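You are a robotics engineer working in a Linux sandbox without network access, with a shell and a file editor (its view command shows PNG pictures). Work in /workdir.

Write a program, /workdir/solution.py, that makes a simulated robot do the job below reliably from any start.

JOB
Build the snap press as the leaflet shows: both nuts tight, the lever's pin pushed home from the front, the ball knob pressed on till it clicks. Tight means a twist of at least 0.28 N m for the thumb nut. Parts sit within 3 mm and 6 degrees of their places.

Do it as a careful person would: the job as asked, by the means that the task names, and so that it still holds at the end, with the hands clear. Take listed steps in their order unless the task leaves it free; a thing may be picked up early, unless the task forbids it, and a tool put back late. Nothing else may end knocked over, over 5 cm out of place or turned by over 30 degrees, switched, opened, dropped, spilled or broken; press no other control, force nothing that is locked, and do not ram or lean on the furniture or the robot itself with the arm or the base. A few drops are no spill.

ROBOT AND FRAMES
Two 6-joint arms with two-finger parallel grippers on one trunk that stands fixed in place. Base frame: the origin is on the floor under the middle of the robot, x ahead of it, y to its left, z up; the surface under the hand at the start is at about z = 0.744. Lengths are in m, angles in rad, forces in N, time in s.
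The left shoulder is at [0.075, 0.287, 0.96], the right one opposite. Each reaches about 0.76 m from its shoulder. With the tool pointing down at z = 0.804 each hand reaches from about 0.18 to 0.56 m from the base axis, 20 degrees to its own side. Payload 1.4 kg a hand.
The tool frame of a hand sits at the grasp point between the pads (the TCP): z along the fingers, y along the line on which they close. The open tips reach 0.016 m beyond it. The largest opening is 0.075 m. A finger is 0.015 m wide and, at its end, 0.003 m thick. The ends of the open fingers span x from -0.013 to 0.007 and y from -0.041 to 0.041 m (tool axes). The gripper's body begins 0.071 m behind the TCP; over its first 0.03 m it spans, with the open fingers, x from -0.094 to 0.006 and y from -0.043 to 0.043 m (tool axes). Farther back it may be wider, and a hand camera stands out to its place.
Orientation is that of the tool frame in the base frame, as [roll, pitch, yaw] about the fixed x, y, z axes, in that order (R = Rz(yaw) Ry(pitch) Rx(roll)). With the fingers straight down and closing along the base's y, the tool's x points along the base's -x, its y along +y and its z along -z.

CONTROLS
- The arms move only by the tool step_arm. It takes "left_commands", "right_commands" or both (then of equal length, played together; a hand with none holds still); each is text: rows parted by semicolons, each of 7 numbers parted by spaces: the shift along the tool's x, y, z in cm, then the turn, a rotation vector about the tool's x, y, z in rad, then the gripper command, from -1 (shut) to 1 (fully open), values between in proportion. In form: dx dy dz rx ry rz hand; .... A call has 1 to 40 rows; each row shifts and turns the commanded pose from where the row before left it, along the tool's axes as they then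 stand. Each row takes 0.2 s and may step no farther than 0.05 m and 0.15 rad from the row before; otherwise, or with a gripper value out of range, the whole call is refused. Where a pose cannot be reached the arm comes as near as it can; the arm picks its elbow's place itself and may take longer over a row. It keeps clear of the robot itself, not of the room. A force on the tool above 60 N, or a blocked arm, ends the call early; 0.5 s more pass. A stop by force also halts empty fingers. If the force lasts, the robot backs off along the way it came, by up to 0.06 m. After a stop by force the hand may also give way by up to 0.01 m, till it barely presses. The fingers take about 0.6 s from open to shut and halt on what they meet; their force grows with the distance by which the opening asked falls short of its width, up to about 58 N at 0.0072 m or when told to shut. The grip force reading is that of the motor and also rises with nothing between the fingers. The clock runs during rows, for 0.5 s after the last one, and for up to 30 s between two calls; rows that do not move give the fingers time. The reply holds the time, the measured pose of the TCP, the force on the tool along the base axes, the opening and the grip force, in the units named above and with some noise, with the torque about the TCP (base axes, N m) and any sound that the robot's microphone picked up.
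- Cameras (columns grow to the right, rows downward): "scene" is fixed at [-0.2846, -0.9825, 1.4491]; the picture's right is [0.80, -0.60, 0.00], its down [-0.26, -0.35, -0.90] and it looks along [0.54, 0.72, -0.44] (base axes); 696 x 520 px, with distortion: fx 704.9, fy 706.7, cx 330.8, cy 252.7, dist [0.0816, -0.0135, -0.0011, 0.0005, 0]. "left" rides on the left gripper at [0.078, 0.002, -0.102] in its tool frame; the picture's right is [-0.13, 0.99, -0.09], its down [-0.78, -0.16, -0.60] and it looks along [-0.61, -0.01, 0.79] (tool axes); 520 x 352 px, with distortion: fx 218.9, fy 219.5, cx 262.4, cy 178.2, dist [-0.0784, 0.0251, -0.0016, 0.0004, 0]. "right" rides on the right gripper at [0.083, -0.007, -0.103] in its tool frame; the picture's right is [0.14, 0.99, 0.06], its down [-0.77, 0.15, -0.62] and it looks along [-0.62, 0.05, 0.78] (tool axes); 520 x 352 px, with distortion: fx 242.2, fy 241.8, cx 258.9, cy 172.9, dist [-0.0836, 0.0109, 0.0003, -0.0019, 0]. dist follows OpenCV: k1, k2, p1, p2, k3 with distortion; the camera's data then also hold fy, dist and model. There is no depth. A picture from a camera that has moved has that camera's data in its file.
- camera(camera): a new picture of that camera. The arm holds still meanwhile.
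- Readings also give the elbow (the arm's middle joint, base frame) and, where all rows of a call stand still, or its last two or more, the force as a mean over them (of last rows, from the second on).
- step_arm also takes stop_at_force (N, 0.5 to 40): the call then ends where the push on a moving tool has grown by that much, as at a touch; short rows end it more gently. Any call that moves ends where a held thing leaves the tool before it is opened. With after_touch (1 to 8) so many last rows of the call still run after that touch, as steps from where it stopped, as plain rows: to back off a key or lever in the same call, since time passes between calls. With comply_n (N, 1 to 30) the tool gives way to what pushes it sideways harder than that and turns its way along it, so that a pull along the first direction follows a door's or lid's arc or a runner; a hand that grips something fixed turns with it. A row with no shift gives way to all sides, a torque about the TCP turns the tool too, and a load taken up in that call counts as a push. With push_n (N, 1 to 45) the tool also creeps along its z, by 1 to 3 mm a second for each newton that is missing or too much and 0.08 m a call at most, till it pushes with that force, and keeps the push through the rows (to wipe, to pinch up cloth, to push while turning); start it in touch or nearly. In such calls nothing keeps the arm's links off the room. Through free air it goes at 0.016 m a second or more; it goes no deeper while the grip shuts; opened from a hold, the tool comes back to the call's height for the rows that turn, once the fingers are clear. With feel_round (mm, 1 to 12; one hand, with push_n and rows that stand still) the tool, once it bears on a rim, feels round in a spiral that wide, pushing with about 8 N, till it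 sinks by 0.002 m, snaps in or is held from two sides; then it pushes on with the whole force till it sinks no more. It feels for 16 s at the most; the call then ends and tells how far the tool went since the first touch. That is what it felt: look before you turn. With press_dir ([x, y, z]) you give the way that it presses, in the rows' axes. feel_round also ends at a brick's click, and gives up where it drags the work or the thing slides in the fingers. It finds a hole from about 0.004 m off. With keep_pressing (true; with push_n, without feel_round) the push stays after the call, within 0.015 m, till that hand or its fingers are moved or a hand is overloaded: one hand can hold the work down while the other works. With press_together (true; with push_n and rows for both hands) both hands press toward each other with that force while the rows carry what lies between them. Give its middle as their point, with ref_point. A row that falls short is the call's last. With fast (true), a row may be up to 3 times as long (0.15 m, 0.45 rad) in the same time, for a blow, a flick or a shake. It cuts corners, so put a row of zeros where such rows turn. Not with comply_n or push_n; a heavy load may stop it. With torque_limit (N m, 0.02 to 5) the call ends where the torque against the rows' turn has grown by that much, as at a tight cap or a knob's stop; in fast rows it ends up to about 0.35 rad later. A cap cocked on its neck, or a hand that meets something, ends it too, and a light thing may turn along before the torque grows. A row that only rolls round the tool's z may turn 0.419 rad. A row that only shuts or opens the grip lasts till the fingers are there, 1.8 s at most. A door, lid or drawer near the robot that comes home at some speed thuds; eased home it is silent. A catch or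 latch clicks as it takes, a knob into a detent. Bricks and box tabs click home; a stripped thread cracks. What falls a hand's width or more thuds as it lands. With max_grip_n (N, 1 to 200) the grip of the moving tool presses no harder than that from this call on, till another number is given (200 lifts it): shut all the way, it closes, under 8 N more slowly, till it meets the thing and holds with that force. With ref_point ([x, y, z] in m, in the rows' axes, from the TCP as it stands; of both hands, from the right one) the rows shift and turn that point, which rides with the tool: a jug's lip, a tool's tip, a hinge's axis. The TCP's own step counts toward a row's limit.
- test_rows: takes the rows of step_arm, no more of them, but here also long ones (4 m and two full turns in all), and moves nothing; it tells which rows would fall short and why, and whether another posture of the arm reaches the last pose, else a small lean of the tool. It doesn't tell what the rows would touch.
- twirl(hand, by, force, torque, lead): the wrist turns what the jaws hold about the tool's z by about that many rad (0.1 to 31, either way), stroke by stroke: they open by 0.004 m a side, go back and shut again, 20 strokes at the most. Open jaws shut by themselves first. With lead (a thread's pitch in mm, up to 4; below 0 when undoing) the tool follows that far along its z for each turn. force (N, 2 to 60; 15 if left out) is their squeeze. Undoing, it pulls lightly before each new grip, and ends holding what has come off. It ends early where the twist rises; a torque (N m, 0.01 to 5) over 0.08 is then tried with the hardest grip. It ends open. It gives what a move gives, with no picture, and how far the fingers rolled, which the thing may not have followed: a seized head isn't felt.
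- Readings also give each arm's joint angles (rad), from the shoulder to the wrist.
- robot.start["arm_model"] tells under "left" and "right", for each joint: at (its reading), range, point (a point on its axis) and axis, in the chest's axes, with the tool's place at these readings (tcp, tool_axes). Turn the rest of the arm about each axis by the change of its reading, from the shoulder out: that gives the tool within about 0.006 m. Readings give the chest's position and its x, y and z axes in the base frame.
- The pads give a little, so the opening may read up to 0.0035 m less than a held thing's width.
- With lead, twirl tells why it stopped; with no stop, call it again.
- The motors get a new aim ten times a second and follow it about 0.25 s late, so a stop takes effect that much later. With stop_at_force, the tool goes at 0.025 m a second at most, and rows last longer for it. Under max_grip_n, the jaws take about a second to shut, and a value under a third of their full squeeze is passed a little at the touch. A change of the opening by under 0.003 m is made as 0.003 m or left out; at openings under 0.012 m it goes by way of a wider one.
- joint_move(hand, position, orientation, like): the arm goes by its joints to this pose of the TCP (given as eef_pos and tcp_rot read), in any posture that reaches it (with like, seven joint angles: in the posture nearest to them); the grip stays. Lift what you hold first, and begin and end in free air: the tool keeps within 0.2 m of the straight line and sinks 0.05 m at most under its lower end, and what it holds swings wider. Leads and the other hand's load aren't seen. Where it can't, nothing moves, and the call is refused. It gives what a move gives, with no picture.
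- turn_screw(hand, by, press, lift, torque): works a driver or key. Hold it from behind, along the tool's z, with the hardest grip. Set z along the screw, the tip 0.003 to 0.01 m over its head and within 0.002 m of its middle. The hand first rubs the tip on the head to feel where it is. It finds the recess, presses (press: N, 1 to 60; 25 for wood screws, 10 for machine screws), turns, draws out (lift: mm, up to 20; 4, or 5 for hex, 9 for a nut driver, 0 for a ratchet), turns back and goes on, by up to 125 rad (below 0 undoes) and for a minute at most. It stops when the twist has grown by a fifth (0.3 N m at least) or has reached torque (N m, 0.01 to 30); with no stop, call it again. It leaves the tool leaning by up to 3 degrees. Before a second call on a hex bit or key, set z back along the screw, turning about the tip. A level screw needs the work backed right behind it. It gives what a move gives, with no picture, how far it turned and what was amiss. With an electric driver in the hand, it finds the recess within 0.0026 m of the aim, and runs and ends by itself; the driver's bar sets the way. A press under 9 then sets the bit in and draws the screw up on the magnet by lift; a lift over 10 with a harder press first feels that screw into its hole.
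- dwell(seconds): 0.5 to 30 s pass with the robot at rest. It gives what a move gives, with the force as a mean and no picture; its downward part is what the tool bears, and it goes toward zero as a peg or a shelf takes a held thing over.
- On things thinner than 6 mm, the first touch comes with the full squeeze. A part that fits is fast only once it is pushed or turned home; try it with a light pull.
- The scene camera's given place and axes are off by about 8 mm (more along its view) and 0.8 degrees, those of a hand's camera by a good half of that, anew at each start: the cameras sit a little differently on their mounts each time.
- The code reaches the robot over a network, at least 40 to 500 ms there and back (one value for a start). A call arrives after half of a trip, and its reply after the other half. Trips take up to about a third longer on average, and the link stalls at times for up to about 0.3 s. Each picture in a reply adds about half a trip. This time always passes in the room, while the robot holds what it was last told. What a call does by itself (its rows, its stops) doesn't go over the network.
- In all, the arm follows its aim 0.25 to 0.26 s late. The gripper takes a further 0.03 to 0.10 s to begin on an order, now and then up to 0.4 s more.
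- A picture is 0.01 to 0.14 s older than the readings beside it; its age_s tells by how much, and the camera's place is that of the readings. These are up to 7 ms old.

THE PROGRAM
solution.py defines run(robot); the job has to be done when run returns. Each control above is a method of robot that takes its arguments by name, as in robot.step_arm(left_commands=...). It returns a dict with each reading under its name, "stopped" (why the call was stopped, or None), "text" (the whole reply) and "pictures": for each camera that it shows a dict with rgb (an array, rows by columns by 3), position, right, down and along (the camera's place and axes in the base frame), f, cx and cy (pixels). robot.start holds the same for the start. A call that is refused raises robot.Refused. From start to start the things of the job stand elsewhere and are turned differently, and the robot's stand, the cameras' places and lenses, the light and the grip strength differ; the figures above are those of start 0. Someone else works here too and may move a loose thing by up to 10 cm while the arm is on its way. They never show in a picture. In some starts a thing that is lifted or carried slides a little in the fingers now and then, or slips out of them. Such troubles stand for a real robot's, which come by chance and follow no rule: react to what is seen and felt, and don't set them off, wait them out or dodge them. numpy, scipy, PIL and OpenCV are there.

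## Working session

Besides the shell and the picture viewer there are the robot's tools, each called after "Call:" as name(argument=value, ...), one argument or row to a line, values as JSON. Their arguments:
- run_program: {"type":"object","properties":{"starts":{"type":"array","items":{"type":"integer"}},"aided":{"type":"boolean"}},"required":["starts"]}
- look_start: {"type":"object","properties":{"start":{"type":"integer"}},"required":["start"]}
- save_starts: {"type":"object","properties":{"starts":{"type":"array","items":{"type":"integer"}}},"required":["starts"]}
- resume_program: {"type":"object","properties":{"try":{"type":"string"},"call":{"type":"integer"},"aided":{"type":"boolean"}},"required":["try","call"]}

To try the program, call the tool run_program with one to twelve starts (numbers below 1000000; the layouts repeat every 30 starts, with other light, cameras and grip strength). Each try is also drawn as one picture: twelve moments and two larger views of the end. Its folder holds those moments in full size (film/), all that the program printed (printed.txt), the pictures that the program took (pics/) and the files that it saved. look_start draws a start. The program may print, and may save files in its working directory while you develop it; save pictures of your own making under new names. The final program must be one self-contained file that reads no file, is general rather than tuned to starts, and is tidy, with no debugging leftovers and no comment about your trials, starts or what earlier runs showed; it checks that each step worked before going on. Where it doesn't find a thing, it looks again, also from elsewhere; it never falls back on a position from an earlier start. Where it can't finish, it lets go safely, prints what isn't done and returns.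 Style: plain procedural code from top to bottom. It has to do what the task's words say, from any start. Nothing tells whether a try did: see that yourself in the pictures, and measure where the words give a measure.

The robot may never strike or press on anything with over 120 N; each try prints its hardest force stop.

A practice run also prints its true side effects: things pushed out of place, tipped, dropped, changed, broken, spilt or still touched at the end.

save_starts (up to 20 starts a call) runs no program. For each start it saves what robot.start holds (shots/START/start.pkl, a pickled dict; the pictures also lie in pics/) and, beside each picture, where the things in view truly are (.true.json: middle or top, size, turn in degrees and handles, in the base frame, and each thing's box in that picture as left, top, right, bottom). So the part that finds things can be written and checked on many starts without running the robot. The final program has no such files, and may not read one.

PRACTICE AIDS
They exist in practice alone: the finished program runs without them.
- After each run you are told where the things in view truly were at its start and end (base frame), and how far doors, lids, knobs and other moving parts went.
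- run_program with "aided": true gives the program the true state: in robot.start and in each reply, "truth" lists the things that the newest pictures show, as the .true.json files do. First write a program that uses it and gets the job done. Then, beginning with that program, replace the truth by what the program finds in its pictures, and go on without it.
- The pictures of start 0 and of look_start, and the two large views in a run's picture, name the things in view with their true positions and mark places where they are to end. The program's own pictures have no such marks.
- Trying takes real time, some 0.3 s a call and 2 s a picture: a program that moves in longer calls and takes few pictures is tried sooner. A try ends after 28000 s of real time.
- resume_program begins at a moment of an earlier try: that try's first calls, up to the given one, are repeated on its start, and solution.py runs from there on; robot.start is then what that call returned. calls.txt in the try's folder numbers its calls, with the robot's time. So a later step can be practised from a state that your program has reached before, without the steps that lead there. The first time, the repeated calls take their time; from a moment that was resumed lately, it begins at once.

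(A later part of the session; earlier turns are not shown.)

```bash
cd /workdir; cat tools/kin.py tools/dev.py tools/vis0.py
```

```text
import numpy as np, pickle
from scipy.spatial.transform import Rotation as Ro
from scipy.optimize import least_squares
import cv2
np.set_printoptions(precision=4,suppress=True,linewidth=200)
def rv(w): return cv2.Rodrigues(np.asarray(w,float))[0]
def lg(R): return Ro.from_matrix(R).as_rotvec()
J=[0,1,3,4,5,6]
def fk(m,q,full=False):
    R=np.eye(3);t=np.zeros(3);ax=[];pt=[]
    for k,j in enumerate(J):
        a=np.array(m['axis'][j]);a=a/np.linalg.norm(a);p=np.array(m['point'][j])
        ax.append(R@a);pt.append(R@p+t+[0,0,.96])
        Q=rv(a*(q[k]-m['at'][j]))
        t=t+R@(p-Q@p);R=R@Q
    p=R@np.array(m['tcp'])+t+[0,0,.96];Rt=R@np.array(m['tool_axes']).T
    return (p,Rt,np.array(ax),np.array(pt)) if full else (p,Rt)
def ik(m,p,R,q=None):
    lo,hi=np.array(m['range'])[J].T
    q=np.array(m['at'])[J] if q is None else q.copy()
    for i in range(60):
        p0,R0,ax,pt=fk(m,q,True)
        e=np.r_[p-p0,0.2*lg(R@R0.T)]
        if np.linalg.norm(e)<1e-4: break
        A=np.vstack([np.cross(ax,p0-pt).T,0.2*ax.T])
        d=np.linalg.solve(A.T@A+1e-4*np.eye(6),A.T@e)
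        q=np.clip(q+d*min(1,0.4/np.abs(d).max()),lo,hi)
    return q,np.linalg.norm(e)
DOWN=np.diag([-1.,1,-1])
def rot(yaw=0,pitch=0,spin=0):
    return rv([0,0,np.radians(yaw)])@rv([0,-np.radians(pitch),0])@rv([0,0,np.radians(spin)])@DOWN
if __name__=='__main__':
    d=pickle.load(open('shots/0/start.pkl','rb'))
    for h in ('left','right'):
        m=d['arm_model'][h]
        print(fk(m,np.array([0,0,np.pi/2,0,np.pi/2,0]),True))
    m=d['arm_model']['right']
    for pitch in (-20,0,10,20,30,45,60,75,90):
        o=[]
        for z in (0.75,0.8,0.85,0.9,0.95,1.0):
            ok=[r for r in np.arange(0.1,0.85,0.01) if ik(m,np.array([0.06+r,-0.3,z]),rot(0,pitch),np.array([0,.5,1.3,1.,1.57,0]))[1]<1e-3]
            o.append('%.2f-%.2f'%(min(ok),max(ok)) if ok else '    -    ')
        print(pitch,o)
import numpy as np, pickle, time
from kin import *
class Dev:
    def __init__(s,robot):
        s.robot=robot; s.last=robot.start; s.LOG=[]; s.shots=[]
        s.model=robot.start.get('arm_model') or pickle.load(open('/workdir/shots/0/start.pkl','rb'))['arm_model']
        s.g={h:(1 if robot.start[h+'_width']>0.07 else -1) for h in ('left','right')}
        s.truth=robot.start.get('truth')
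    def pose(s,h):
        r=s.last
        return np.array(r[h+'_eef_pos']),Ro.from_euler('xyz',r[h+'_tcp_rot']).as_matrix()
    def q(s,h): return np.array(s.last[h+'_joint angles'])[J]
    def rows(s,p,R,p1,R1,g,dp=0.03,da=0.12):
        w=lg(R.T@R1)
        n=int(max(1,np.ceil(np.linalg.norm(p1-p)/dp),np.ceil(np.linalg.norm(w)/da)))
        return [(*((R@rv(w*i/n)).T@(p1-p)/n*100),*(w/n),g) for i in range(n)]
    def step(s,h,rows,**kw):
        r=s.robot.step_arm(**{h+'_commands':';'.join(' '.join('%.5f'%v for v in x) for x in rows)},**kw)
        s.last=r; s.LOG.append(r)
        ex=[l for l in r['text'].split('\n') if not l.startswith(('left_','right_','chest','time')) and 'joints allow' not in l]
        if ex: print('  !',ex)
        return r
    def go(s,h,p,R=None,g=None,dp=0.03,da=0.12,**kw):
        p=np.array(p,float)
        if g is not None: s.g[h]=g
        p0,R0=s.pose(h)
        if R is None: R=R0
        r=s.step(h,s.rows(p0,R0,p,R,s.g[h],dp,da),**kw)
        q,Q=s.pose(h)
        print(h,p,'err',np.round((q-p)*1000,1),np.round(np.degrees(lg(Q@R.T)),2),'F',r[h+'_ft_force'],'w',r[h+'_width'],r['time'])
        return r
    def grip(s,h,g,**kw):
        s.g[h]=g
        r=s.step(h,[(0,0,0,0,0,0,g)]*2,**kw); print('grip',r[h+'_width'],r[h+'_grip_force']); return r
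    def cam(s,h):
        r=s.robot.camera(camera=h)
        p=dict(r['pictures'][h]); p['name']=h; p['truth']=r.get('truth'); p['state']={k:v for k,v in s.last.items() if k not in('pictures','text','truth')}
        s.shots.append(p); return p
    def save(s):
        pickle.dump(s.shots,open('shots.pkl','wb')); pickle.dump([{k:v for k,v in r.items() if k!='pictures'} for r in s.LOG],open('log.pkl','wb'))
def azim(h,p): return np.degrees(np.arctan2(p[1]-(0.3 if h=='left' else -0.3),p[0]-0.06))
def thing(D,name,i=0):
    return [t for t in D.truth if t['name']==name][i]
def reach(D,h,p,R):
    a=np.radians(azim(h,p))
    q,e=ik(D.model[h],np.array(p),R,np.array([a if h=='right' else -a,.6,1.2,1.,1.57,0]))
    return e<3e-4 and q[2]>0.4
def look(D,h,c,dyaw,pitch,dist,shot=True,side=0.02):
    c=np.array(c)
    for pt in range(pitch,80,5):
        R=rot(azim(h,c)+dyaw,pt); p=c-R[:,2]*dist-R[:,0]*side
        if reach(D,h,p,R): break
    else:
        print('no reach',c,dyaw,pitch); return
    D.go(h,p,R); 
    if shot: D.cam(h)
def up(D,h,z=0.93):
    p,R=D.pose(h); p=p.copy(); d=np.array([0.06,0.3 if h=='left' else -0.3,0])-p*[1,1,0]; p[2]=z
    while not reach(D,h,p,R): p+=d*0.02
    D.go(h,p,R)
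import numpy as np, cv2
from kin import rv,lg
from scipy.ndimage import map_coordinates
def T(R=np.eye(3),p=(0,0,0)):
    M=np.eye(4); M[:3,:3]=R; M[:3,3]=p; return M
def inv(M): return T(M[:3,:3].T,-M[:3,:3].T@M[:3,3])
def app(M,X): return X@M[:3,:3].T+M[:3,3]
def cam_pose(p):
    R=np.c_[p['right'],p['down'],p['along']]; u,_,v=np.linalg.svd(R); return T(u@v,p['position'])
def project(p,X):
    z=np.maximum(X[...,2],1e-4); x=X[...,0]/z; y=X[...,1]/z; r=np.minimum(x*x+y*y,4.5)
    k1,k2,p1,p2,k3=p['dist']; g=1+r*(k1+r*(k2+r*k3))
    return np.stack([p['f']*(x*g+2*p1*x*y+p2*(r+2*x*x))+p['cx'],p['fy']*(y*g+p1*(r+2*y*y)+2*p2*x*y)+p['cy']],-1)
```

```bash
cd /workdir; cat tools/shape.py tools/t2.py
```

```text
import numpy as np, cv2, pickle, glob, json, os
from vis0 import *
from kin import *
P0=dict(bx0=-50,bx1=50,by=93,bz=17.5,py=68,pr=6,pz=97,tr=3.6,tz=126,boss=12.5,bossz=30,bh=5.5,nx=36,ny=25,nr=2.5,nz=31,tabx=10,taby=112,tabz=7,
 tl=40.5,tw=25.2,th=13.5,thole=14, fl=40.5,fw=7.7,fh=26,fy=25,fr=3.3, gl=85,gw=14.5,gh=11.6,gy=68,gr=7,gm=5.7,
 hl=85,hw=14.5,hh=13.5,hy=68,hr=4.6,hm=5.7,c0=14,c1=36,ci=6.5,co=13,ct=56,cb=36,cy=25,cz=46,cr=4,
 lw=4.8,lh=7.7,l0=-8,l1=100,lr=4.8,l2=126,l3=130,lc=7.7,ls=4.3,l4=153,lhole=3.8,
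 nutr=13,nuth=11.6,nutb=6,nuti=4.2,spr=9.6,sph=48.5,dier=10.6,dieh=11.6,pinr=8.5,pinh=11.6,ramr=4.8,ramc=9.6,ramch=6,ramt=56,ball=15.5,
 rl=81,rw=26.5,rh=34,pl=104,pw=25,ph=14,pegr=8,pegh=23)
if os.path.exists('/workdir/tools/shape.json'): P0.update(json.load(open('/workdir/tools/shape.json')))
AX={'z':np.eye(3),'x':np.eye(3)[:,[1,2,0]],'y':np.eye(3)[:,[2,0,1]]}
def box(x0,x1,y0,y1,z0,z1,kind='box'):
    return kind,T(np.diag([x1-x0,y1-y0,z1-z0])/2000,np.array([x0+x1,y0+y1,z0+z1])/2000)
def cyl(r,a0,a1,at=(0,0,0),axis='z',kind='cyl'):
    A=AX[axis]; return kind,T(A*[r,r,(a1-a0)/2]/1000,(np.array(at)+A[:,2]*(a0+a1)/2)/1000)
def hole(*a,**k): return cyl(*a,kind='hole',**k)
def models(P):
    class N: pass
    p=N(); p.__dict__.update(P); M={}
    M['base']=[box(p.bx0,p.bx1,-p.by,p.by,0,p.bz),box(-p.boss,p.boss,-p.boss,p.boss,p.bz,p.bossz),hole(p.bh,p.bz,p.bossz),box(-p.tabx,p.tabx,-p.taby,p.taby,0,p.tabz)]+[q for s in(-1,1) for q in(cyl(p.pr,p.bz,p.pz,(0,s*p.py,0)),cyl(p.tr,p.pz-3,p.tz,(0,s*p.py,0)),cyl(p.nr,p.bz,p.nz,(p.nx,s*p.ny,0)))]
    M['die table']=[box(-p.tw,p.tw,-p.tl,p.tl,0,p.th),box(-p.thole,p.thole,-p.thole,p.thole,0,p.th,'slot')]
    M['edge fence']=[box(-p.fw,p.fw,-p.fl,p.fl,0,p.fh)]+[hole(p.fr,0,p.fh,(0,s*p.fy,0)) for s in(-1,1)]
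    M['guide bar']=[box(-p.gw,p.gw,-p.gl,p.gl,0,p.gh),hole(p.gm,0,p.gh)]+[hole(p.gr,0,p.gh,(0,s*p.gy,0)) for s in(-1,1)]
    M['press head']=[box(-p.hw,p.hw,-p.hl,p.hl,0,p.hh),hole(p.hm,0,p.hh),box(p.ci,p.co,-p.c1,-p.c0,p.hh-2,p.ct),box(-p.co,-p.ci,-p.c1,-p.c0,p.hh-2,p.ct),box(-p.ci-1,p.ci+1,-p.c1,-p.c0,p.hh-2,p.cb),hole(p.cr,-p.co,p.co,(0,-p.cy,p.cz),'x')]+[hole(p.hr,0,p.hh,(0,s*p.hy,0)) for s in(-1,1)]
    M['press lever']=[box(-p.lw,p.lw,p.l0,p.l1,-p.lh,p.lh),hole(p.lhole,-p.lw,p.lw,axis='x'),cyl(p.lr,p.l1,p.l2,axis='y'),cyl(p.lc,p.l2,p.l3,axis='y'),cyl(p.ls,p.l3,p.l4,axis='y')]
    M['thumb nut']=[cyl(p.nutr,0,p.nuth),hole(p.nutb,0,p.nuth),hole(p.nuti,0,p.nuth)]
    M['return spring']=[cyl(p.spr,0,p.sph)]
    M['lower die']=[cyl(p.dier,-p.dieh,0)]
    M['pivot pin']=[cyl(p.pinr,-p.pinh,0)]
    M['ram']=[cyl(p.ramr,-p.ramt+p.ramch,0),cyl(p.ramc,-p.ramt,-p.ramt+p.ramch)]
    M['ball knob']=[cyl(p.ball,-2*p.ball,0,kind='ball')]
    M['pin rack']=[box(-p.rw,p.rw,-p.rl,p.rl,0,p.rh)]
    M['peg board']=[box(-p.pw,p.pw,-p.pl,p.pl,0,p.ph)]
    return M
def from_truth(t,s):
    n=t['name']; c=np.array(t['centre']); R=rv([0,0,np.radians(t['yaw']+90)])
    if n in('lower die','pivot pin','ram','ball knob'): return T(np.eye(3),[c[0],c[1],t['foot_top_z'][1]])
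    return T(R,[c[0],c[1],t['foot_top_z'][0]])
def unit_samples(kind,e,px):
    """e: eye in the unit frame; px: rough pixels per unit along each axis"""
    U=[];D=[]
    def line(a,b,n):
        n=int(np.clip(n,1,40)); t=(np.arange(n)+.5)/n; a=np.array(a,float); b=np.array(b,float)
        U.append(a+t[:,None]*(b-a)); D.append(np.tile(b-a,(n,1)))
    if kind in('box','slot'):
        for k in range(3):
            i,j=(k+1)%3,(k+2)%3
            for si in(-1,1):
                for sj in(-1,1):
                    a=np.zeros(3); a[i]=si; a[j]=sj
                    if (kind=='box' and (e[i]*si>1 or e[j]*sj>1)) or (kind=='slot' and e[2]*a[2]>1):
                        line(a-np.eye(3)[k],a+np.eye(3)[k],px[k]*2/3)
    elif kind=='ball':
        d=np.linalg.norm(e); w=e/d; a=np.cross(w,[.3,.5,.81]); a/=np.linalg.norm(a); b=np.cross(w,a); n=int(np.clip(px[0]*2.5,10,48)); t=np.arange(n)[:,None]*2*np.pi/n
        U.append(w/d+np.sqrt(max(1-1/d**2,0))*(a*np.cos(t)+b*np.sin(t))); D.append(b*np.cos(t)-a*np.sin(t))
    else:
        n=int(np.clip(px[0]*2.5,8,40)); t=np.arange(n)*2*np.pi/n; c,s=np.cos(t),np.sin(t)
        for z in(-1,1):
            m=np.full(n,True) if e[2]*z>1 else (c*e[0]+s*e[1]>1)&(kind=='cyl')
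            U.append(np.c_[c,s,0*c+z][m]); D.append(np.c_[-s,c,0*c][m])
        d=np.hypot(e[0],e[1])
        if kind=='cyl' and d>1:
            for sg in(-1,1):
                a=np.arctan2(e[1],e[0])+sg*np.arccos(1/d); line([np.cos(a),np.sin(a),-1],[np.cos(a),np.sin(a),1],px[2]*2/3)
    return (np.vstack(U),np.vstack(D)) if U else (np.zeros((0,3)),)*2
def hidden(solids,eye,X,eps=0.0012):
    out=np.zeros(len(X),bool); end=1-eps/np.linalg.norm(X-eye,axis=1)
    for kind,M in solids:
        if kind in('hole','slot'): continue
        Mi=np.linalg.inv(M); e=app(Mi,eye); d=app(Mi,X)-e; d[np.abs(d)<1e-9]=1e-9
        h=1-0.0001/np.linalg.norm(M[:3,:3],axis=0)
        a=(-h-e)/d; b=(h-e)/d; t0=np.minimum(a,b).max(1); t1=np.maximum(a,b).min(1)
        if kind!='box':
            k=2 if kind=='cyl' else 3
            A=(d[:,:k]**2).sum(1); B=d[:,:k]@e[:k]; q=B*B-A*(e[:k]@e[:k]-h[0]**2); r=np.sqrt(np.maximum(q,0))
            t0=np.maximum(t0,(-B-r)/A); t1=np.where(q>0,np.minimum(t1,(-B+r)/A),-1)
        out|=(t0<t1)&(t1>0)&(t0<end)
    return out
def prep(p):
    if 'img' not in p:
        x=p['rgb'].astype(np.float32); y=x@np.float32([.3,.59,.11])
        p['img']=cv2.GaussianBlur(np.dstack([y,0.7*(x[...,0]-y),0.5*(x[...,2]-y)]),(0,0),0.5)
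    return p['img']
def profile(p,u,n,rng):
    s=np.arange(-rng-1,rng+1.01,0.5); t=np.c_[-n[:,1],n[:,0]]; v=0
    for k in(-1,0,1):
        q=(u[:,None]+s[None,:,None]*n[:,None]+k*t[:,None]).astype(np.float32)
        v=v+cv2.remap(prep(p),q[...,0],q[...,1],cv2.INTER_CUBIC,borderMode=cv2.BORDER_REPLICATE)/3
    return s[1:-1],np.linalg.norm(v[:,2:]-v[:,:-2],axis=2)
def match(p,u,n,rng):
    s,g=profile(p,u,n,rng); a,b,c=g[:,:-2],g[:,1:-1],g[:,2:]
    pk=(b>a)&(b>=c)&(b>3)
    sc=pk*(b/(b+10))*np.exp(-.5*(s[1:-1]/(rng*.6))**2); k=sc.argmax(1); i=np.arange(len(u))
    a,b,c=a[i,k],b[i,k],c[i,k]
    return s[1:-1][k]+0.25*(a-c)/np.minimum(a-2*b+c,-1e-6)*pk[i,k], pk[i,k]*b/(b+10)
def samples(p,C,objs,M,s):
    """objs: list of (name,pose). returns obj index, prim index, unit coords, pixel, normal"""
    eye=C[:3,3]; Ci=inv(C); S=np.diag([s,s,s,1]); out=[]; sol=[]
    for oi,(n,O) in enumerate(objs):
        for pi,(kind,Q) in enumerate(M[n]):
            W=O@S@Q; sol.append((kind,W)); z=app(Ci,W[:3,3])[2]
            if z<0.03 or z>0.45: continue
            U,D=unit_samples(kind,app(np.linalg.inv(W),eye),np.linalg.norm(W[:3,:3],axis=0)*p['f']/z)
            out.append(np.c_[np.full(len(U),oi),np.full(len(U),pi),U,app(W,U),D@W[:3,:3].T])
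    A=np.vstack(out); X=A[:,5:8]; Xc=app(Ci,X); u=project(p,Xc); D=A[:,8:11]; D=D/np.linalg.norm(D,axis=1)[:,None]
    t=project(p,app(Ci,X+1e-4*D))-u; t/=np.linalg.norm(t,axis=1)[:,None]+1e-12
    ok=(Xc[:,2]>0.03)&(u[:,0]>4)&(u[:,0]<515)&(u[:,1]>4)&(u[:,1]<347)&(np.hypot(Xc[:,0],Xc[:,1])<2*Xc[:,2])
    ok[ok]=~hidden(sol,eye,X[ok])
    if 'mask' in p: ok[ok]=~p['mask'][u[ok,1].astype(int),u[ok,0].astype(int)]
    return A[ok,0].astype(int),A[ok,1].astype(int),A[ok,2:5],u[ok],np.c_[t[:,1],-t[:,0]][ok],X[ok]
def overlay(p,u,k=2,col=(0,255,255)):
    im=cv2.resize(p['rgb'][:,:,::-1],None,fx=k,fy=k,interpolation=cv2.INTER_CUBIC)
    for a in u: cv2.circle(im,tuple(np.round(((a+.5)*k-.5)*8).astype(int)),6,col,-1,cv2.LINE_AA,3)
    return im[::-1,::-1]
def load(run):
    S=pickle.load(open(glob.glob('/workdir/runs/%03d_*'%run)[0]+'/shots.pkl','rb'))
    for h in('left','right'):
        I=[p['rgb'] for p in S if p['name']==h]
        if not I: continue
        m=np.percentile(np.array(I).max(3),80,axis=0)<105; m=cv2.morphologyEx(m.astype(np.uint8),cv2.MORPH_OPEN,np.ones((2,2)))
        m[:110]=0; m=cv2.dilate(m,np.ones((7,7)))>0
        for p in S:
            if p['name']==h: p['mask']=m
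    return S
def tile(ims,n,path='/workdir/view/a.png'):
    ims=list(ims)
    while len(ims)%n: ims.append(ims[0]*0)
    cv2.imwrite(path,np.vstack([np.hstack(ims[i:i+n]) for i in range(0,len(ims),n)]))
from shape import *
import sys
S=load(6); P=dict(P0); M=models(P); s=175.3/170
objs=[(t['name'],from_truth(t,s)) for t in S[0]['truth'] if t['name'] in M and t['name']!='press lever']
d=np.array([0.4338-0.4819,0.2702-0.4371,0]); d/=np.linalg.norm(d)
objs.append(('press lever',T(np.c_[np.cross(d,[0,0,1]),d,[0,0,1]],np.array([.46,.355,.772])-d*.075)))
objs.append(('base',T(np.eye(3),[.512,.037,.745])))
def pert(p,C,x):
    tcp=np.array(p['state'][p['name']+'_eef_pos']); R=rv(x[3:]); return T(R@C[:3,:3],R@(C[:3,3]-tcp)+tcp+x[:3])
def grad(p):
    I=cv2.GaussianBlur(prep(p),(0,0),0.7); gx=cv2.Sobel(I,-1,1,0)/8; gy=cv2.Sobel(I,-1,0,1)/8
    a=(gx*gx).sum(2); b=(gx*gy).sum(2); c=(gy*gy).sum(2); n=a+c+16
    return np.dstack([(a-c)/n,2*b/n])
rs=np.random.RandomState(0); Cs=[]
for i,p in enumerate(S):
    C=cam_pose(p); G=grad(p); G[p['mask']]=0
    oi,pi,U,u,n,X=samples(p,C,objs,M,s); k=rs.permutation(len(X))[:300]; X=X[k]; n=n[k]; o=np.c_[n[:,0]**2-n[:,1]**2,2*n[:,0]*n[:,1]]
    xs=rs.randn(1500,6)*[.005,.005,.005,.035,.035,.035]
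    for sg in(5,4,3,2,1.5,1):
        Gs=cv2.GaussianBlur(G,(0,0),sg)
        uu=np.array([project(p,app(inv(pert(p,C,x)),X)) for x in xs],np.float32)
        sc=(cv2.remap(Gs,uu[...,0],uu[...,1],cv2.INTER_LINEAR)*o).sum(2).mean(1); b=xs[np.argsort(-sc)[:15]]
        xs=np.vstack([b,b[rs.randint(15,size=400)]+rs.randn(400,6)*np.array([.005,.005,.005,.02,.02,.02])*sg/10])
    Cs.append(pert(p,C,b[0])); print(i,np.round(b[0][:3]*1000),np.round(np.degrees(b[0][3:]),1),sc.max().round(2))
pickle.dump((Cs,objs),open('view/fit6.pkl','wb'))
tile([overlay(S[i],samples(S[i],Cs[i],objs,M,s)[3]) for i in(1,3,6,24)],2)
```

Call:
run_program(
  starts=[12,13,14,15,16,17,18,19,20],
  aided=true,
)

```text
start 12: the program ran to its end; ended at 23 s after 20 calls; force stops 0; side effects: none; picture: runs/011_start12/film.png
truly, at the start (base frame, m): die table middle [0.68, 0.392, 0.752], turned -156.0 degrees; edge fence middle [0.586, -0.219, 0.759], turned -148.0 degrees; lower die middle [0.497, -0.048, 0.78], turned -62.0 degrees; return spring middle [0.401, -0.078, 0.794], turned -90.0 degrees; return spring middle [0.4, -0.19, 0.794], turned -90.0 degrees; guide bar middle [0.331, 0.452, 0.77], turned -97.0 degrees; ram middle [0.474, -0.162, 0.799], turned 53.0 degrees; press head middle [0.556, 0.494, 0.76], turned 152.0 degrees; press lever middle [0.408, 0.446, 0.773], turned -117.0 degrees; pivot pin middle [0.486, -0.105, 0.775], turned -31.0 degrees; thumb nut middle [0.4, -0.134, 0.776], turned 123.0 degrees; thumb nut middle [0.4, -0.245, 0.776], turned 137.0 degrees; ball knob middle [0.315, -0.092, 0.761], turned -79.0 degrees; cone spring middle [0.378, -0.403, 0.776], turned -126.0 degrees; tension nut middle [0.424, -0.436, 0.774], turned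 -126.0 degrees; tension disc middle [0.409, -0.36, 0.77], turned -126.0 degrees
truly, at the end (base frame, m): die table middle [0.68, 0.392, 0.752], turned -156.0 degrees; edge fence middle [0.586, -0.219, 0.759], turned -148.0 degrees; lower die middle [0.497, -0.048, 0.78], turned -62.0 degrees; return spring middle [0.401, -0.078, 0.794], turned -90.0 degrees; return spring middle [0.4, -0.19, 0.794], turned -90.0 degrees; guide bar middle [0.331, 0.452, 0.77], turned -97.0 degrees; ram middle [0.474, -0.162, 0.799], turned 53.0 degrees; press head middle [0.556, 0.494, 0.76], turned 152.0 degrees; press lever middle [0.408, 0.446, 0.773], turned -117.0 degrees; pivot pin middle [0.486, -0.105, 0.775], turned -31.0 degrees; thumb nut middle [0.4, -0.134, 0.776], turned 123.0 degrees; thumb nut middle [0.4, -0.245, 0.776], turned 137.0 degrees; ball knob middle [0.315, -0.092, 0.761], turned -79.0 degrees; pin rack middle [0.486, -0.105, 0.763], turned -101.0 degrees; peg board middle [0.4, -0.162, 0.76], turned -90.0 degrees; parts board middle [0.4, 0.429, 0.755], turned -117.0 degrees

start 13: the program ran to its end; ended at 23 s after 20 calls; force stops 0; side effects: none; picture: runs/011_start13/film.png
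truly, at the start (base frame, m): die table middle [0.671, 0.377, 0.749], turned -109.0 degrees; edge fence middle [0.682, -0.312, 0.755], turned 104.0 degrees; lower die middle [0.497, -0.109, 0.776], turned -121.0 degrees; return spring middle [0.401, -0.155, 0.79], turned -90.0 degrees; return spring middle [0.4, -0.265, 0.79], turned -90.0 degrees; guide bar middle [0.339, 0.322, 0.766], turned 89.0 degrees; ram middle [0.51, -0.222, 0.795], turned -66.0 degrees; press head middle [0.585, 0.415, 0.778], turned 129.0 degrees; press lever middle [0.415, 0.337, 0.768], turned -91.0 degrees; pivot pin middle [0.503, -0.165, 0.771], turned -68.0 degrees; thumb nut middle [0.4, -0.21, 0.772], turned -33.0 degrees; thumb nut middle [0.399, -0.32, 0.772], turned 164.0 degrees; ball knob middle [0.324, -0.152, 0.757], turned -98.0 degrees; peg board middle [0.4, -0.237, 0.756], turned -90.0 degrees; pin rack middle [0.503, -0.165, 0.759], turned -83.0 degrees; tension disc middle [0.38, -0.426, 0.769], turned -141.0 degrees
truly, at the end (base frame, m): die table middle [0.671, 0.377, 0.749], turned -109.0 degrees; edge fence middle [0.682, -0.312, 0.755], turned 104.0 degrees; lower die middle [0.497, -0.109, 0.776], turned -121.0 degrees; return spring middle [0.401, -0.155, 0.79], turned -90.0 degrees; return spring middle [0.4, -0.265, 0.79], turned -90.0 degrees; guide bar middle [0.339, 0.322, 0.766], turned 89.0 degrees; ram middle [0.51, -0.222, 0.795], turned -66.0 degrees; press head middle [0.585, 0.415, 0.778], turned 129.0 degrees; press lever middle [0.415, 0.337, 0.768], turned -91.0 degrees; pivot pin middle [0.503, -0.165, 0.771], turned -68.0 degrees; thumb nut middle [0.4, -0.21, 0.772], turned -33.0 degrees; thumb nut middle [0.399, -0.32, 0.772],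 turned 164.0 degrees; ball knob middle [0.324, -0.152, 0.757], turned -98.0 degrees; pin rack middle [0.503, -0.165, 0.759], turned -83.0 degrees; parts board middle [0.428, 0.32, 0.751], turned -91.0 degrees; peg board middle [0.4, -0.237, 0.756], turned -90.0 degrees

start 14: the program ran to its end; ended at 15 s after 20 calls; force stops 0; side effects: none; picture: runs/011_start14/film.png
truly, at the start (base frame, m): die table middle [0.59, 0.374, 0.747], turned 68.0 degrees; edge fence middle [0.581, -0.231, 0.753], turned 169.0 degrees; lower die middle [0.446, -0.085, 0.774], turned -128.0 degrees; return spring middle [0.356, -0.09, 0.787], turned -88.0 degrees; return spring middle [0.359, -0.198, 0.787], turned -88.0 degrees; guide bar middle [0.299, 0.4, 0.765], turned 72.0 degrees; ram middle [0.441, -0.197, 0.792], turned 59.0 degrees; press head middle [0.483, 0.446, 0.784], turned 136.0 degrees; press lever middle [0.379, 0.397, 0.766], turned -95.0 degrees; pivot pin middle [0.443, -0.141, 0.768], turned 176.0 degrees; thumb nut middle [0.357, -0.144, 0.769], turned 91.0 degrees; thumb nut middle [0.36, -0.252, 0.769], turned 56.0 degrees; ball knob middle [0.274, -0.124, 0.755], turned 147.0 degrees; peg board middle [0.358, -0.171, 0.754], turned -88.0 degrees; pin rack middle [0.443, -0.141, 0.757], turned -93.0 degrees; tension disc middle [0.369, -0.378, 0.765], turned -109.0 degrees
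truly, at the end (base frame, m): die table middle [0.59, 0.374, 0.747], turned 68.0 degrees; edge fence middle [0.581, -0.231, 0.753], turned 169.0 degrees; lower die middle [0.446, -0.085, 0.774], turned -128.0 degrees; return spring middle [0.356, -0.09, 0.787], turned -88.0 degrees; return spring middle [0.359, -0.198, 0.787], turned -88.0 degrees; ram middle [0.441, -0.197, 0.792], turned 59.0 degrees; press head middle [0.483, 0.446, 0.784], turned 136.0 degrees; press lever middle [0.379, 0.397, 0.766], turned -95.0 degrees; pivot pin middle [0.443, -0.141, 0.768], turned 176.0 degrees; thumb nut middle [0.357, -0.144, 0.769], turned 91.0 degrees; thumb nut middle [0.36, -0.252, 0.769], turned 56.0 degrees; ball knob middle [0.274, -0.124, 0.755], turned 147.0 degrees; pin rack middle [0.443, -0.141, 0.757], turned -93.0 degrees; leaflet middle [0.599, 0.015, 0.872], turned -92.0 degrees; peg board middle [0.358, -0.171, 0.754], turned -88.0 degrees; parts board middle [0.375, 0.393, 0.749], turned -95.0 degrees

start 15: the program ran to its end; ended at 22 s after 20 calls; force stops 0; side effects: none; picture: runs/011_start15/film.png
truly, at the start (base frame, m): die table middle [0.5, 0.255, 0.749], turned 3.0 degrees; edge fence middle [0.667, -0.208, 0.756], turned -164.0 degrees; lower die middle [0.511, -0.106, 0.777], turned -175.0 degrees; return spring middle [0.408, -0.04, 0.791], turned -85.0 degrees; return spring middle [0.418, -0.151, 0.791], turned -85.0 degrees; guide bar middle [0.33, 0.402, 0.765], turned 92.0 degrees; ram middle [0.5, -0.221, 0.796], turned 141.0 degrees; press head middle [0.397, 0.238, 0.78], turned -162.0 degrees; press lever middle [0.413, 0.46, 0.768], turned -73.0 degrees; pivot pin middle [0.506, -0.163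, 0.772], turned 27.0 degrees; thumb nut middle [0.413, -0.095, 0.773], turned -151.0 degrees; thumb nut middle [0.422, -0.206, 0.773], turned -84.0 degrees; ball knob middle [0.34, -0.07, 0.758], turned 161.0 degrees; peg board middle [0.415, -0.123, 0.757], turned -85.0 degrees; felt washer middle [0.435, -0.333, 0.771], turned -42.0 degrees; pin rack middle [0.506, -0.163, 0.76], turned -95.0 degrees
truly, at the end (base frame, m): die table middle [0.5, 0.255, 0.749], turned 3.0 degrees; edge fence middle [0.667, -0.208, 0.756], turned -164.0 degrees; lower die middle [0.511, -0.106, 0.777], turned -175.0 degrees; return spring middle [0.408, -0.04, 0.791], turned -85.0 degrees; return spring middle [0.418, -0.151, 0.791], turned -85.0 degrees; guide bar middle [0.33, 0.402, 0.765], turned 92.0 degrees; ram middle [0.5, -0.221, 0.796], turned 141.0 degrees; press head middle [0.397, 0.238, 0.78], turned -162.0 degrees; press lever middle [0.413, 0.46, 0.768], turned -73.0 degrees; pivot pin middle [0.506, -0.163, 0.772], turned 27.0 degrees; thumb nut middle [0.413, -0.095, 0.773], turned -151.0 degrees; thumb nut middle [0.422, -0.206, 0.773], turned -84.0 degrees; ball knob middle [0.34, -0.07, 0.758], turned 161.0 degrees; peg board middle [0.415, -0.123, 0.757], turned -85.0 degrees; pin rack middle [0.506, -0.163, 0.76], turned -95.0 degrees; parts board middle [0.42, 0.446, 0.751], turned -73.0 degrees

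start 16: the program ran to its end; ended at 23 s after 20 calls; force stops 0; side effects: none; picture: runs/011_start16/film.png
truly, at the start (base frame, m): die table middle [0.665, 0.318, 0.752], turned -22.0 degrees; edge fence middle [0.49, -0.409, 0.758], turned 74.0 degrees; lower die middle [0.497, -0.179, 0.779], turned -158.0 degrees; return spring middle [0.425, -0.152, 0.793], turned -100.0 degrees; return spring middle [0.407, -0.26, 0.793], turned -100.0 degrees; guide bar middle [0.356, 0.258, 0.768], turned 93.0 degrees; ram middle [0.504, -0.292, 0.797], turned -127.0 degrees; press head middle [0.473, 0.397, 0.782], turned -100.0 degrees; press lever middle [0.41, 0.278, 0.771], turned 86.0 degrees; pivot pin middle [0.501, -0.236, 0.774], turned -54.0 degrees; thumb nut middle [0.416, -0.206, 0.775], turned -41.0 degrees; thumb nut middle [0.397, -0.313, 0.775], turned 111.0 degrees; ball knob middle [0.34, -0.132, 0.76], turned -83.0 degrees; cone spring middle [0.375, -0.535, 0.775], turned -114.0 degrees; tension disc middle [0.396, -0.487, 0.769], turned -114.0 degrees; tension nut middle [0.426, -0.558, 0.773], turned -114.0 degrees
truly, at the end (base frame, m): die table middle [0.665, 0.318, 0.752], turned -22.0 degrees; edge fence middle [0.49, -0.409, 0.758], turned 74.0 degrees; lower die middle [0.497, -0.179, 0.779], turned -158.0 degrees; return spring middle [0.425, -0.152, 0.793], turned -100.0 degrees; return spring middle [0.407, -0.26, 0.793], turned -100.0 degrees; guide bar middle [0.356, 0.258, 0.768], turned 93.0 degrees; ram middle [0.504, -0.292, 0.797], turned -127.0 degrees; press head middle [0.473, 0.397, 0.782], turned -100.0 degrees; press lever middle [0.41, 0.278, 0.771], turned 86.0 degrees; pivot pin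 middle [0.501, -0.236, 0.774], turned -54.0 degrees; thumb nut middle [0.416, -0.206, 0.775], turned -41.0 degrees; thumb nut middle [0.397, -0.313, 0.775], turned 111.0 degrees; ball knob middle [0.34, -0.132, 0.76], turned -83.0 degrees; parts board middle [0.406, 0.267, 0.753], turned -89.0 degrees; peg board middle [0.411, -0.233, 0.759], turned -100.0 degrees; leaflet middle [0.661, -0.015, 0.887], turned -93.0 degrees

start 17: the program ran to its end; ended at 16 s after 20 calls; force stops 0; side effects: none; picture: runs/011_start17/film.png
truly, at the start (base frame, m): die table middle [0.741, 0.347, 0.746], turned 19.0 degrees; edge fence middle [0.584, -0.309, 0.752], turned 19.0 degrees; lower die middle [0.527, -0.13, 0.773], turned -91.0 degrees; return spring middle [0.445, -0.109, 0.787], turned -105.0 degrees; return spring middle [0.418, -0.215, 0.787], turned -105.0 degrees; guide bar middle [0.362, 0.323, 0.763], turned 91.0 degrees; ram middle [0.498, -0.239, 0.792], turned 64.0 degrees; press head middle [0.506, 0.195, 0.768], turned 175.0 degrees; press lever middle [0.453, 0.361, 0.766], turned 111.0 degrees; pivot pin middle [0.512, -0.185, 0.768], turned -55.0 degrees; thumb nut middle [0.432, -0.162, 0.769], turned 35.0 degrees; thumb nut middle [0.404, -0.267, 0.769], turned 146.0 degrees; ball knob middle [0.341, -0.221, 0.754], turned -60.0 degrees; cone spring middle [0.354, -0.494, 0.772], turned -119.0 degrees; tension disc middle [0.382, -0.444, 0.766], turned -119.0 degrees; tension nut middle [0.407, -0.524, 0.77], turned -119.0 degrees
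truly, at the end (base frame, m): die table middle [0.741, 0.347, 0.746], turned 19.0 degrees; edge fence middle [0.584, -0.309, 0.752], turned 19.0 degrees; lower die middle [0.527, -0.13, 0.773], turned -91.0 degrees; return spring middle [0.445, -0.109, 0.787], turned -105.0 degrees; return spring middle [0.418, -0.215, 0.787], turned -105.0 degrees; guide bar middle [0.362, 0.323, 0.763], turned 91.0 degrees; ram middle [0.498, -0.239, 0.792], turned 64.0 degrees; press head middle [0.506, 0.195, 0.768], turned 175.0 degrees; press lever middle [0.453, 0.361, 0.766], turned 111.0 degrees; pivot pin middle [0.512, -0.185, 0.768], turned -55.0 degrees; thumb nut middle [0.432, -0.162, 0.769], turned 35.0 degrees; thumb nut middle [0.404, -0.267, 0.769], turned 146.0 degrees; ball knob middle [0.341, -0.221, 0.754], turned -60.0 degrees; peg board middle [0.425, -0.188, 0.753], turned -105.0 degrees; pin rack middle [0.512, -0.185, 0.757], turned -105.0 degrees; parts board middle [0.464, 0.339, 0.748], turned -79.0 degrees

start 18: the program ran to its end; ended at 21 s after 20 calls; force stops 0; side effects: none; picture: runs/011_start18/film.png
truly, at the start (base frame, m): die table middle [0.723, 0.219, 0.737], turned -164.0 degrees; edge fence middle [0.581, -0.517, 0.744], turned -26.0 degrees; lower die middle [0.457, -0.281, 0.765], turned 63.0 degrees; return spring middle [0.382, -0.245, 0.778], turned -98.0 degrees; return spring middle [0.367, -0.354, 0.778], turned -98.0 degrees; guide bar middle [0.365, 0.259, 0.755], turned 85.0 degrees; ram middle [0.505, -0.384, 0.783], turned -143.0 degrees; press head middle [0.56, 0.28, 0.769], turned -159.0 degrees; press lever middle [0.444, 0.229, 0.758], turned 81.0 degrees; pivot pin middle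 [0.481, -0.333, 0.759], turned 75.0 degrees; thumb nut middle [0.375, -0.299, 0.76], turned 166.0 degrees; thumb nut middle [0.359, -0.408, 0.76], turned 53.0 degrees; ball knob middle [0.313, -0.264, 0.745], turned 172.0 degrees; peg board middle [0.371, -0.326, 0.745], turned -98.0 degrees; pin rack middle [0.481, -0.333, 0.748], turned -65.0 degrees; parts board middle [0.438, 0.216, 0.74], turned -110.0 degrees
truly, at the end (base frame, m): die table middle [0.723, 0.219, 0.737], turned -164.0 degrees; edge fence middle [0.581, -0.517, 0.744], turned -26.0 degrees; lower die middle [0.457, -0.281, 0.765], turned 63.0 degrees; return spring middle [0.382, -0.245, 0.778], turned -98.0 degrees; return spring middle [0.367, -0.354, 0.778], turned -98.0 degrees; guide bar middle [0.365, 0.259, 0.755], turned 85.0 degrees; ram middle [0.505, -0.384, 0.783], turned -143.0 degrees; press head middle [0.56, 0.28, 0.769], turned -159.0 degrees; press lever middle [0.444, 0.229, 0.758], turned 81.0 degrees; pivot pin middle [0.481, -0.333, 0.759], turned 75.0 degrees; thumb nut middle [0.375, -0.299, 0.76], turned 166.0 degrees; thumb nut middle [0.359, -0.408, 0.76], turned 53.0 degrees; ball knob middle [0.313, -0.264, 0.745], turned 172.0 degrees; leaflet middle [0.656, -0.082, 0.865], turned -95.0 degrees; parts board middle [0.438, 0.216, 0.74], turned -110.0 degrees; peg board middle [0.371, -0.326, 0.745], turned -98.0 degrees

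start 19: the program ran to its end; ended at 21 s after 20 calls; force stops 0; side effects: none; picture: runs/011_start19/film.png
truly, at the start (base frame, m): die table middle [0.548, 0.378, 0.744], turned 134.0 degrees; edge fence middle [0.571, -0.246, 0.751], turned 23.0 degrees; lower die middle [0.444, -0.184, 0.771], turned -29.0 degrees; return spring middle [0.369, -0.136, 0.784], turned -92.0 degrees; return spring middle [0.365, -0.243, 0.784], turned -92.0 degrees; guide bar middle [0.27, 0.263, 0.762], turned 80.0 degrees; ram middle [0.464, -0.292, 0.789], turned 166.0 degrees; press head middle [0.491, 0.426, 0.775], turned -77.0 degrees; press lever middle [0.34, 0.3, 0.765], turned -92.0 degrees; pivot pin middle [0.454, -0.238, 0.766], turned 40.0 degrees; thumb nut middle [0.367, -0.189, 0.767], turned -147.0 degrees; thumb nut middle [0.363, -0.296, 0.767], turned 72.0 degrees; ball knob middle [0.286, -0.218, 0.752], turned -109.0 degrees; peg board middle [0.366, -0.216, 0.751], turned -92.0 degrees; pin rack middle [0.454, -0.238, 0.755], turned -79.0 degrees; parts board middle [0.339, 0.267, 0.747], turned -92.0 degrees
truly, at the end (base frame, m): die table middle [0.548, 0.378, 0.744], turned 134.0 degrees; edge fence middle [0.571, -0.246, 0.751], turned 23.0 degrees; lower die middle [0.444, -0.184, 0.771], turned -29.0 degrees; return spring middle [0.369, -0.136, 0.784], turned -92.0 degrees; return spring middle [0.365, -0.243, 0.784], turned -92.0 degrees; ram middle [0.464, -0.292, 0.789], turned 166.0 degrees; press head middle [0.491, 0.426, 0.775], turned -77.0 degrees; press lever middle [0.34, 0.3, 0.765], turned -92.0 degrees; pivot pin middle [0.454, -0.238, 0.766], turned 40.0 degrees; thumb nut middle [0.367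, -0.189, 0.767], turned -147.0 degrees; thumb nut middle [0.363, -0.296, 0.767], turned 72.0 degrees; ball knob middle [0.286, -0.218, 0.752], turned -109.0 degrees; leaflet middle [0.596, 0.05, 0.879], turned -89.0 degrees; parts board middle [0.339, 0.267, 0.747], turned -92.0 degrees; peg board middle [0.366, -0.216, 0.751], turned -92.0 degrees; pin rack middle [0.454, -0.238, 0.755], turned -79.0 degrees

start 20: the program ran to its end; ended at 18 s after 20 calls; force stops 0; side effects: none; picture: runs/011_start20/film.png
truly, at the start (base frame, m): die table middle [0.61, 0.469, 0.751], turned -66.0 degrees; edge fence middle [0.638, -0.217, 0.757], turned 143.0 degrees; lower die middle [0.444, -0.095, 0.778], turned -164.0 degrees; return spring middle [0.336, -0.063, 0.791], turned -75.0 degrees; return spring middle [0.365, -0.167, 0.791], turned -75.0 degrees; guide bar middle [0.294, 0.325, 0.767], turned 79.0 degrees; ram middle [0.484, -0.199, 0.796], turned -177.0 degrees; press head middle [0.457, 0.459, 0.776], turned -143.0 degrees; press lever middle [0.364, 0.37, 0.77], turned -91.0 degrees; pivot pin middle [0.464, -0.147, 0.772], turned 138.0 degrees; thumb nut middle [0.351, -0.115, 0.773], turned 118.0 degrees; thumb nut middle [0.379, -0.219, 0.773], turned -11.0 degrees; ball knob middle [0.407, 0.009, 0.759], turned -67.0 degrees; cone spring middle [0.353, -0.374, 0.777], turned -79.0 degrees; tension disc middle [0.343, -0.317, 0.771], turned -79.0 degrees; tension nut middle [0.415, -0.363, 0.775], turned -79.0 degrees
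truly, at the end (base frame, m): die table middle [0.61, 0.469, 0.751], turned -66.0 degrees; edge fence middle [0.638, -0.217, 0.757], turned 143.0 degrees; lower die middle [0.444, -0.095, 0.778], turned -164.0 degrees; return spring middle [0.336, -0.063, 0.791], turned -75.0 degrees; return spring middle [0.365, -0.167, 0.791], turned -75.0 degrees; guide bar middle [0.294, 0.325, 0.767], turned 79.0 degrees; ram middle [0.484, -0.199, 0.796], turned -177.0 degrees; press head middle [0.457, 0.459, 0.776], turned -143.0 degrees; press lever middle [0.364, 0.37, 0.77], turned -91.0 degrees; pivot pin middle [0.464, -0.147, 0.772], turned 138.0 degrees; thumb nut middle [0.351, -0.115, 0.773], turned 118.0 degrees; thumb nut middle [0.379, -0.219, 0.773], turned -11.0 degrees; ball knob middle [0.407, 0.009, 0.759], turned -67.0 degrees; peg board middle [0.358, -0.141, 0.758], turned -75.0 degrees; pin rack middle [0.464, -0.147, 0.761], turned -69.0 degrees; parts board middle [0.362, 0.338, 0.753], turned -91.0 degrees
```

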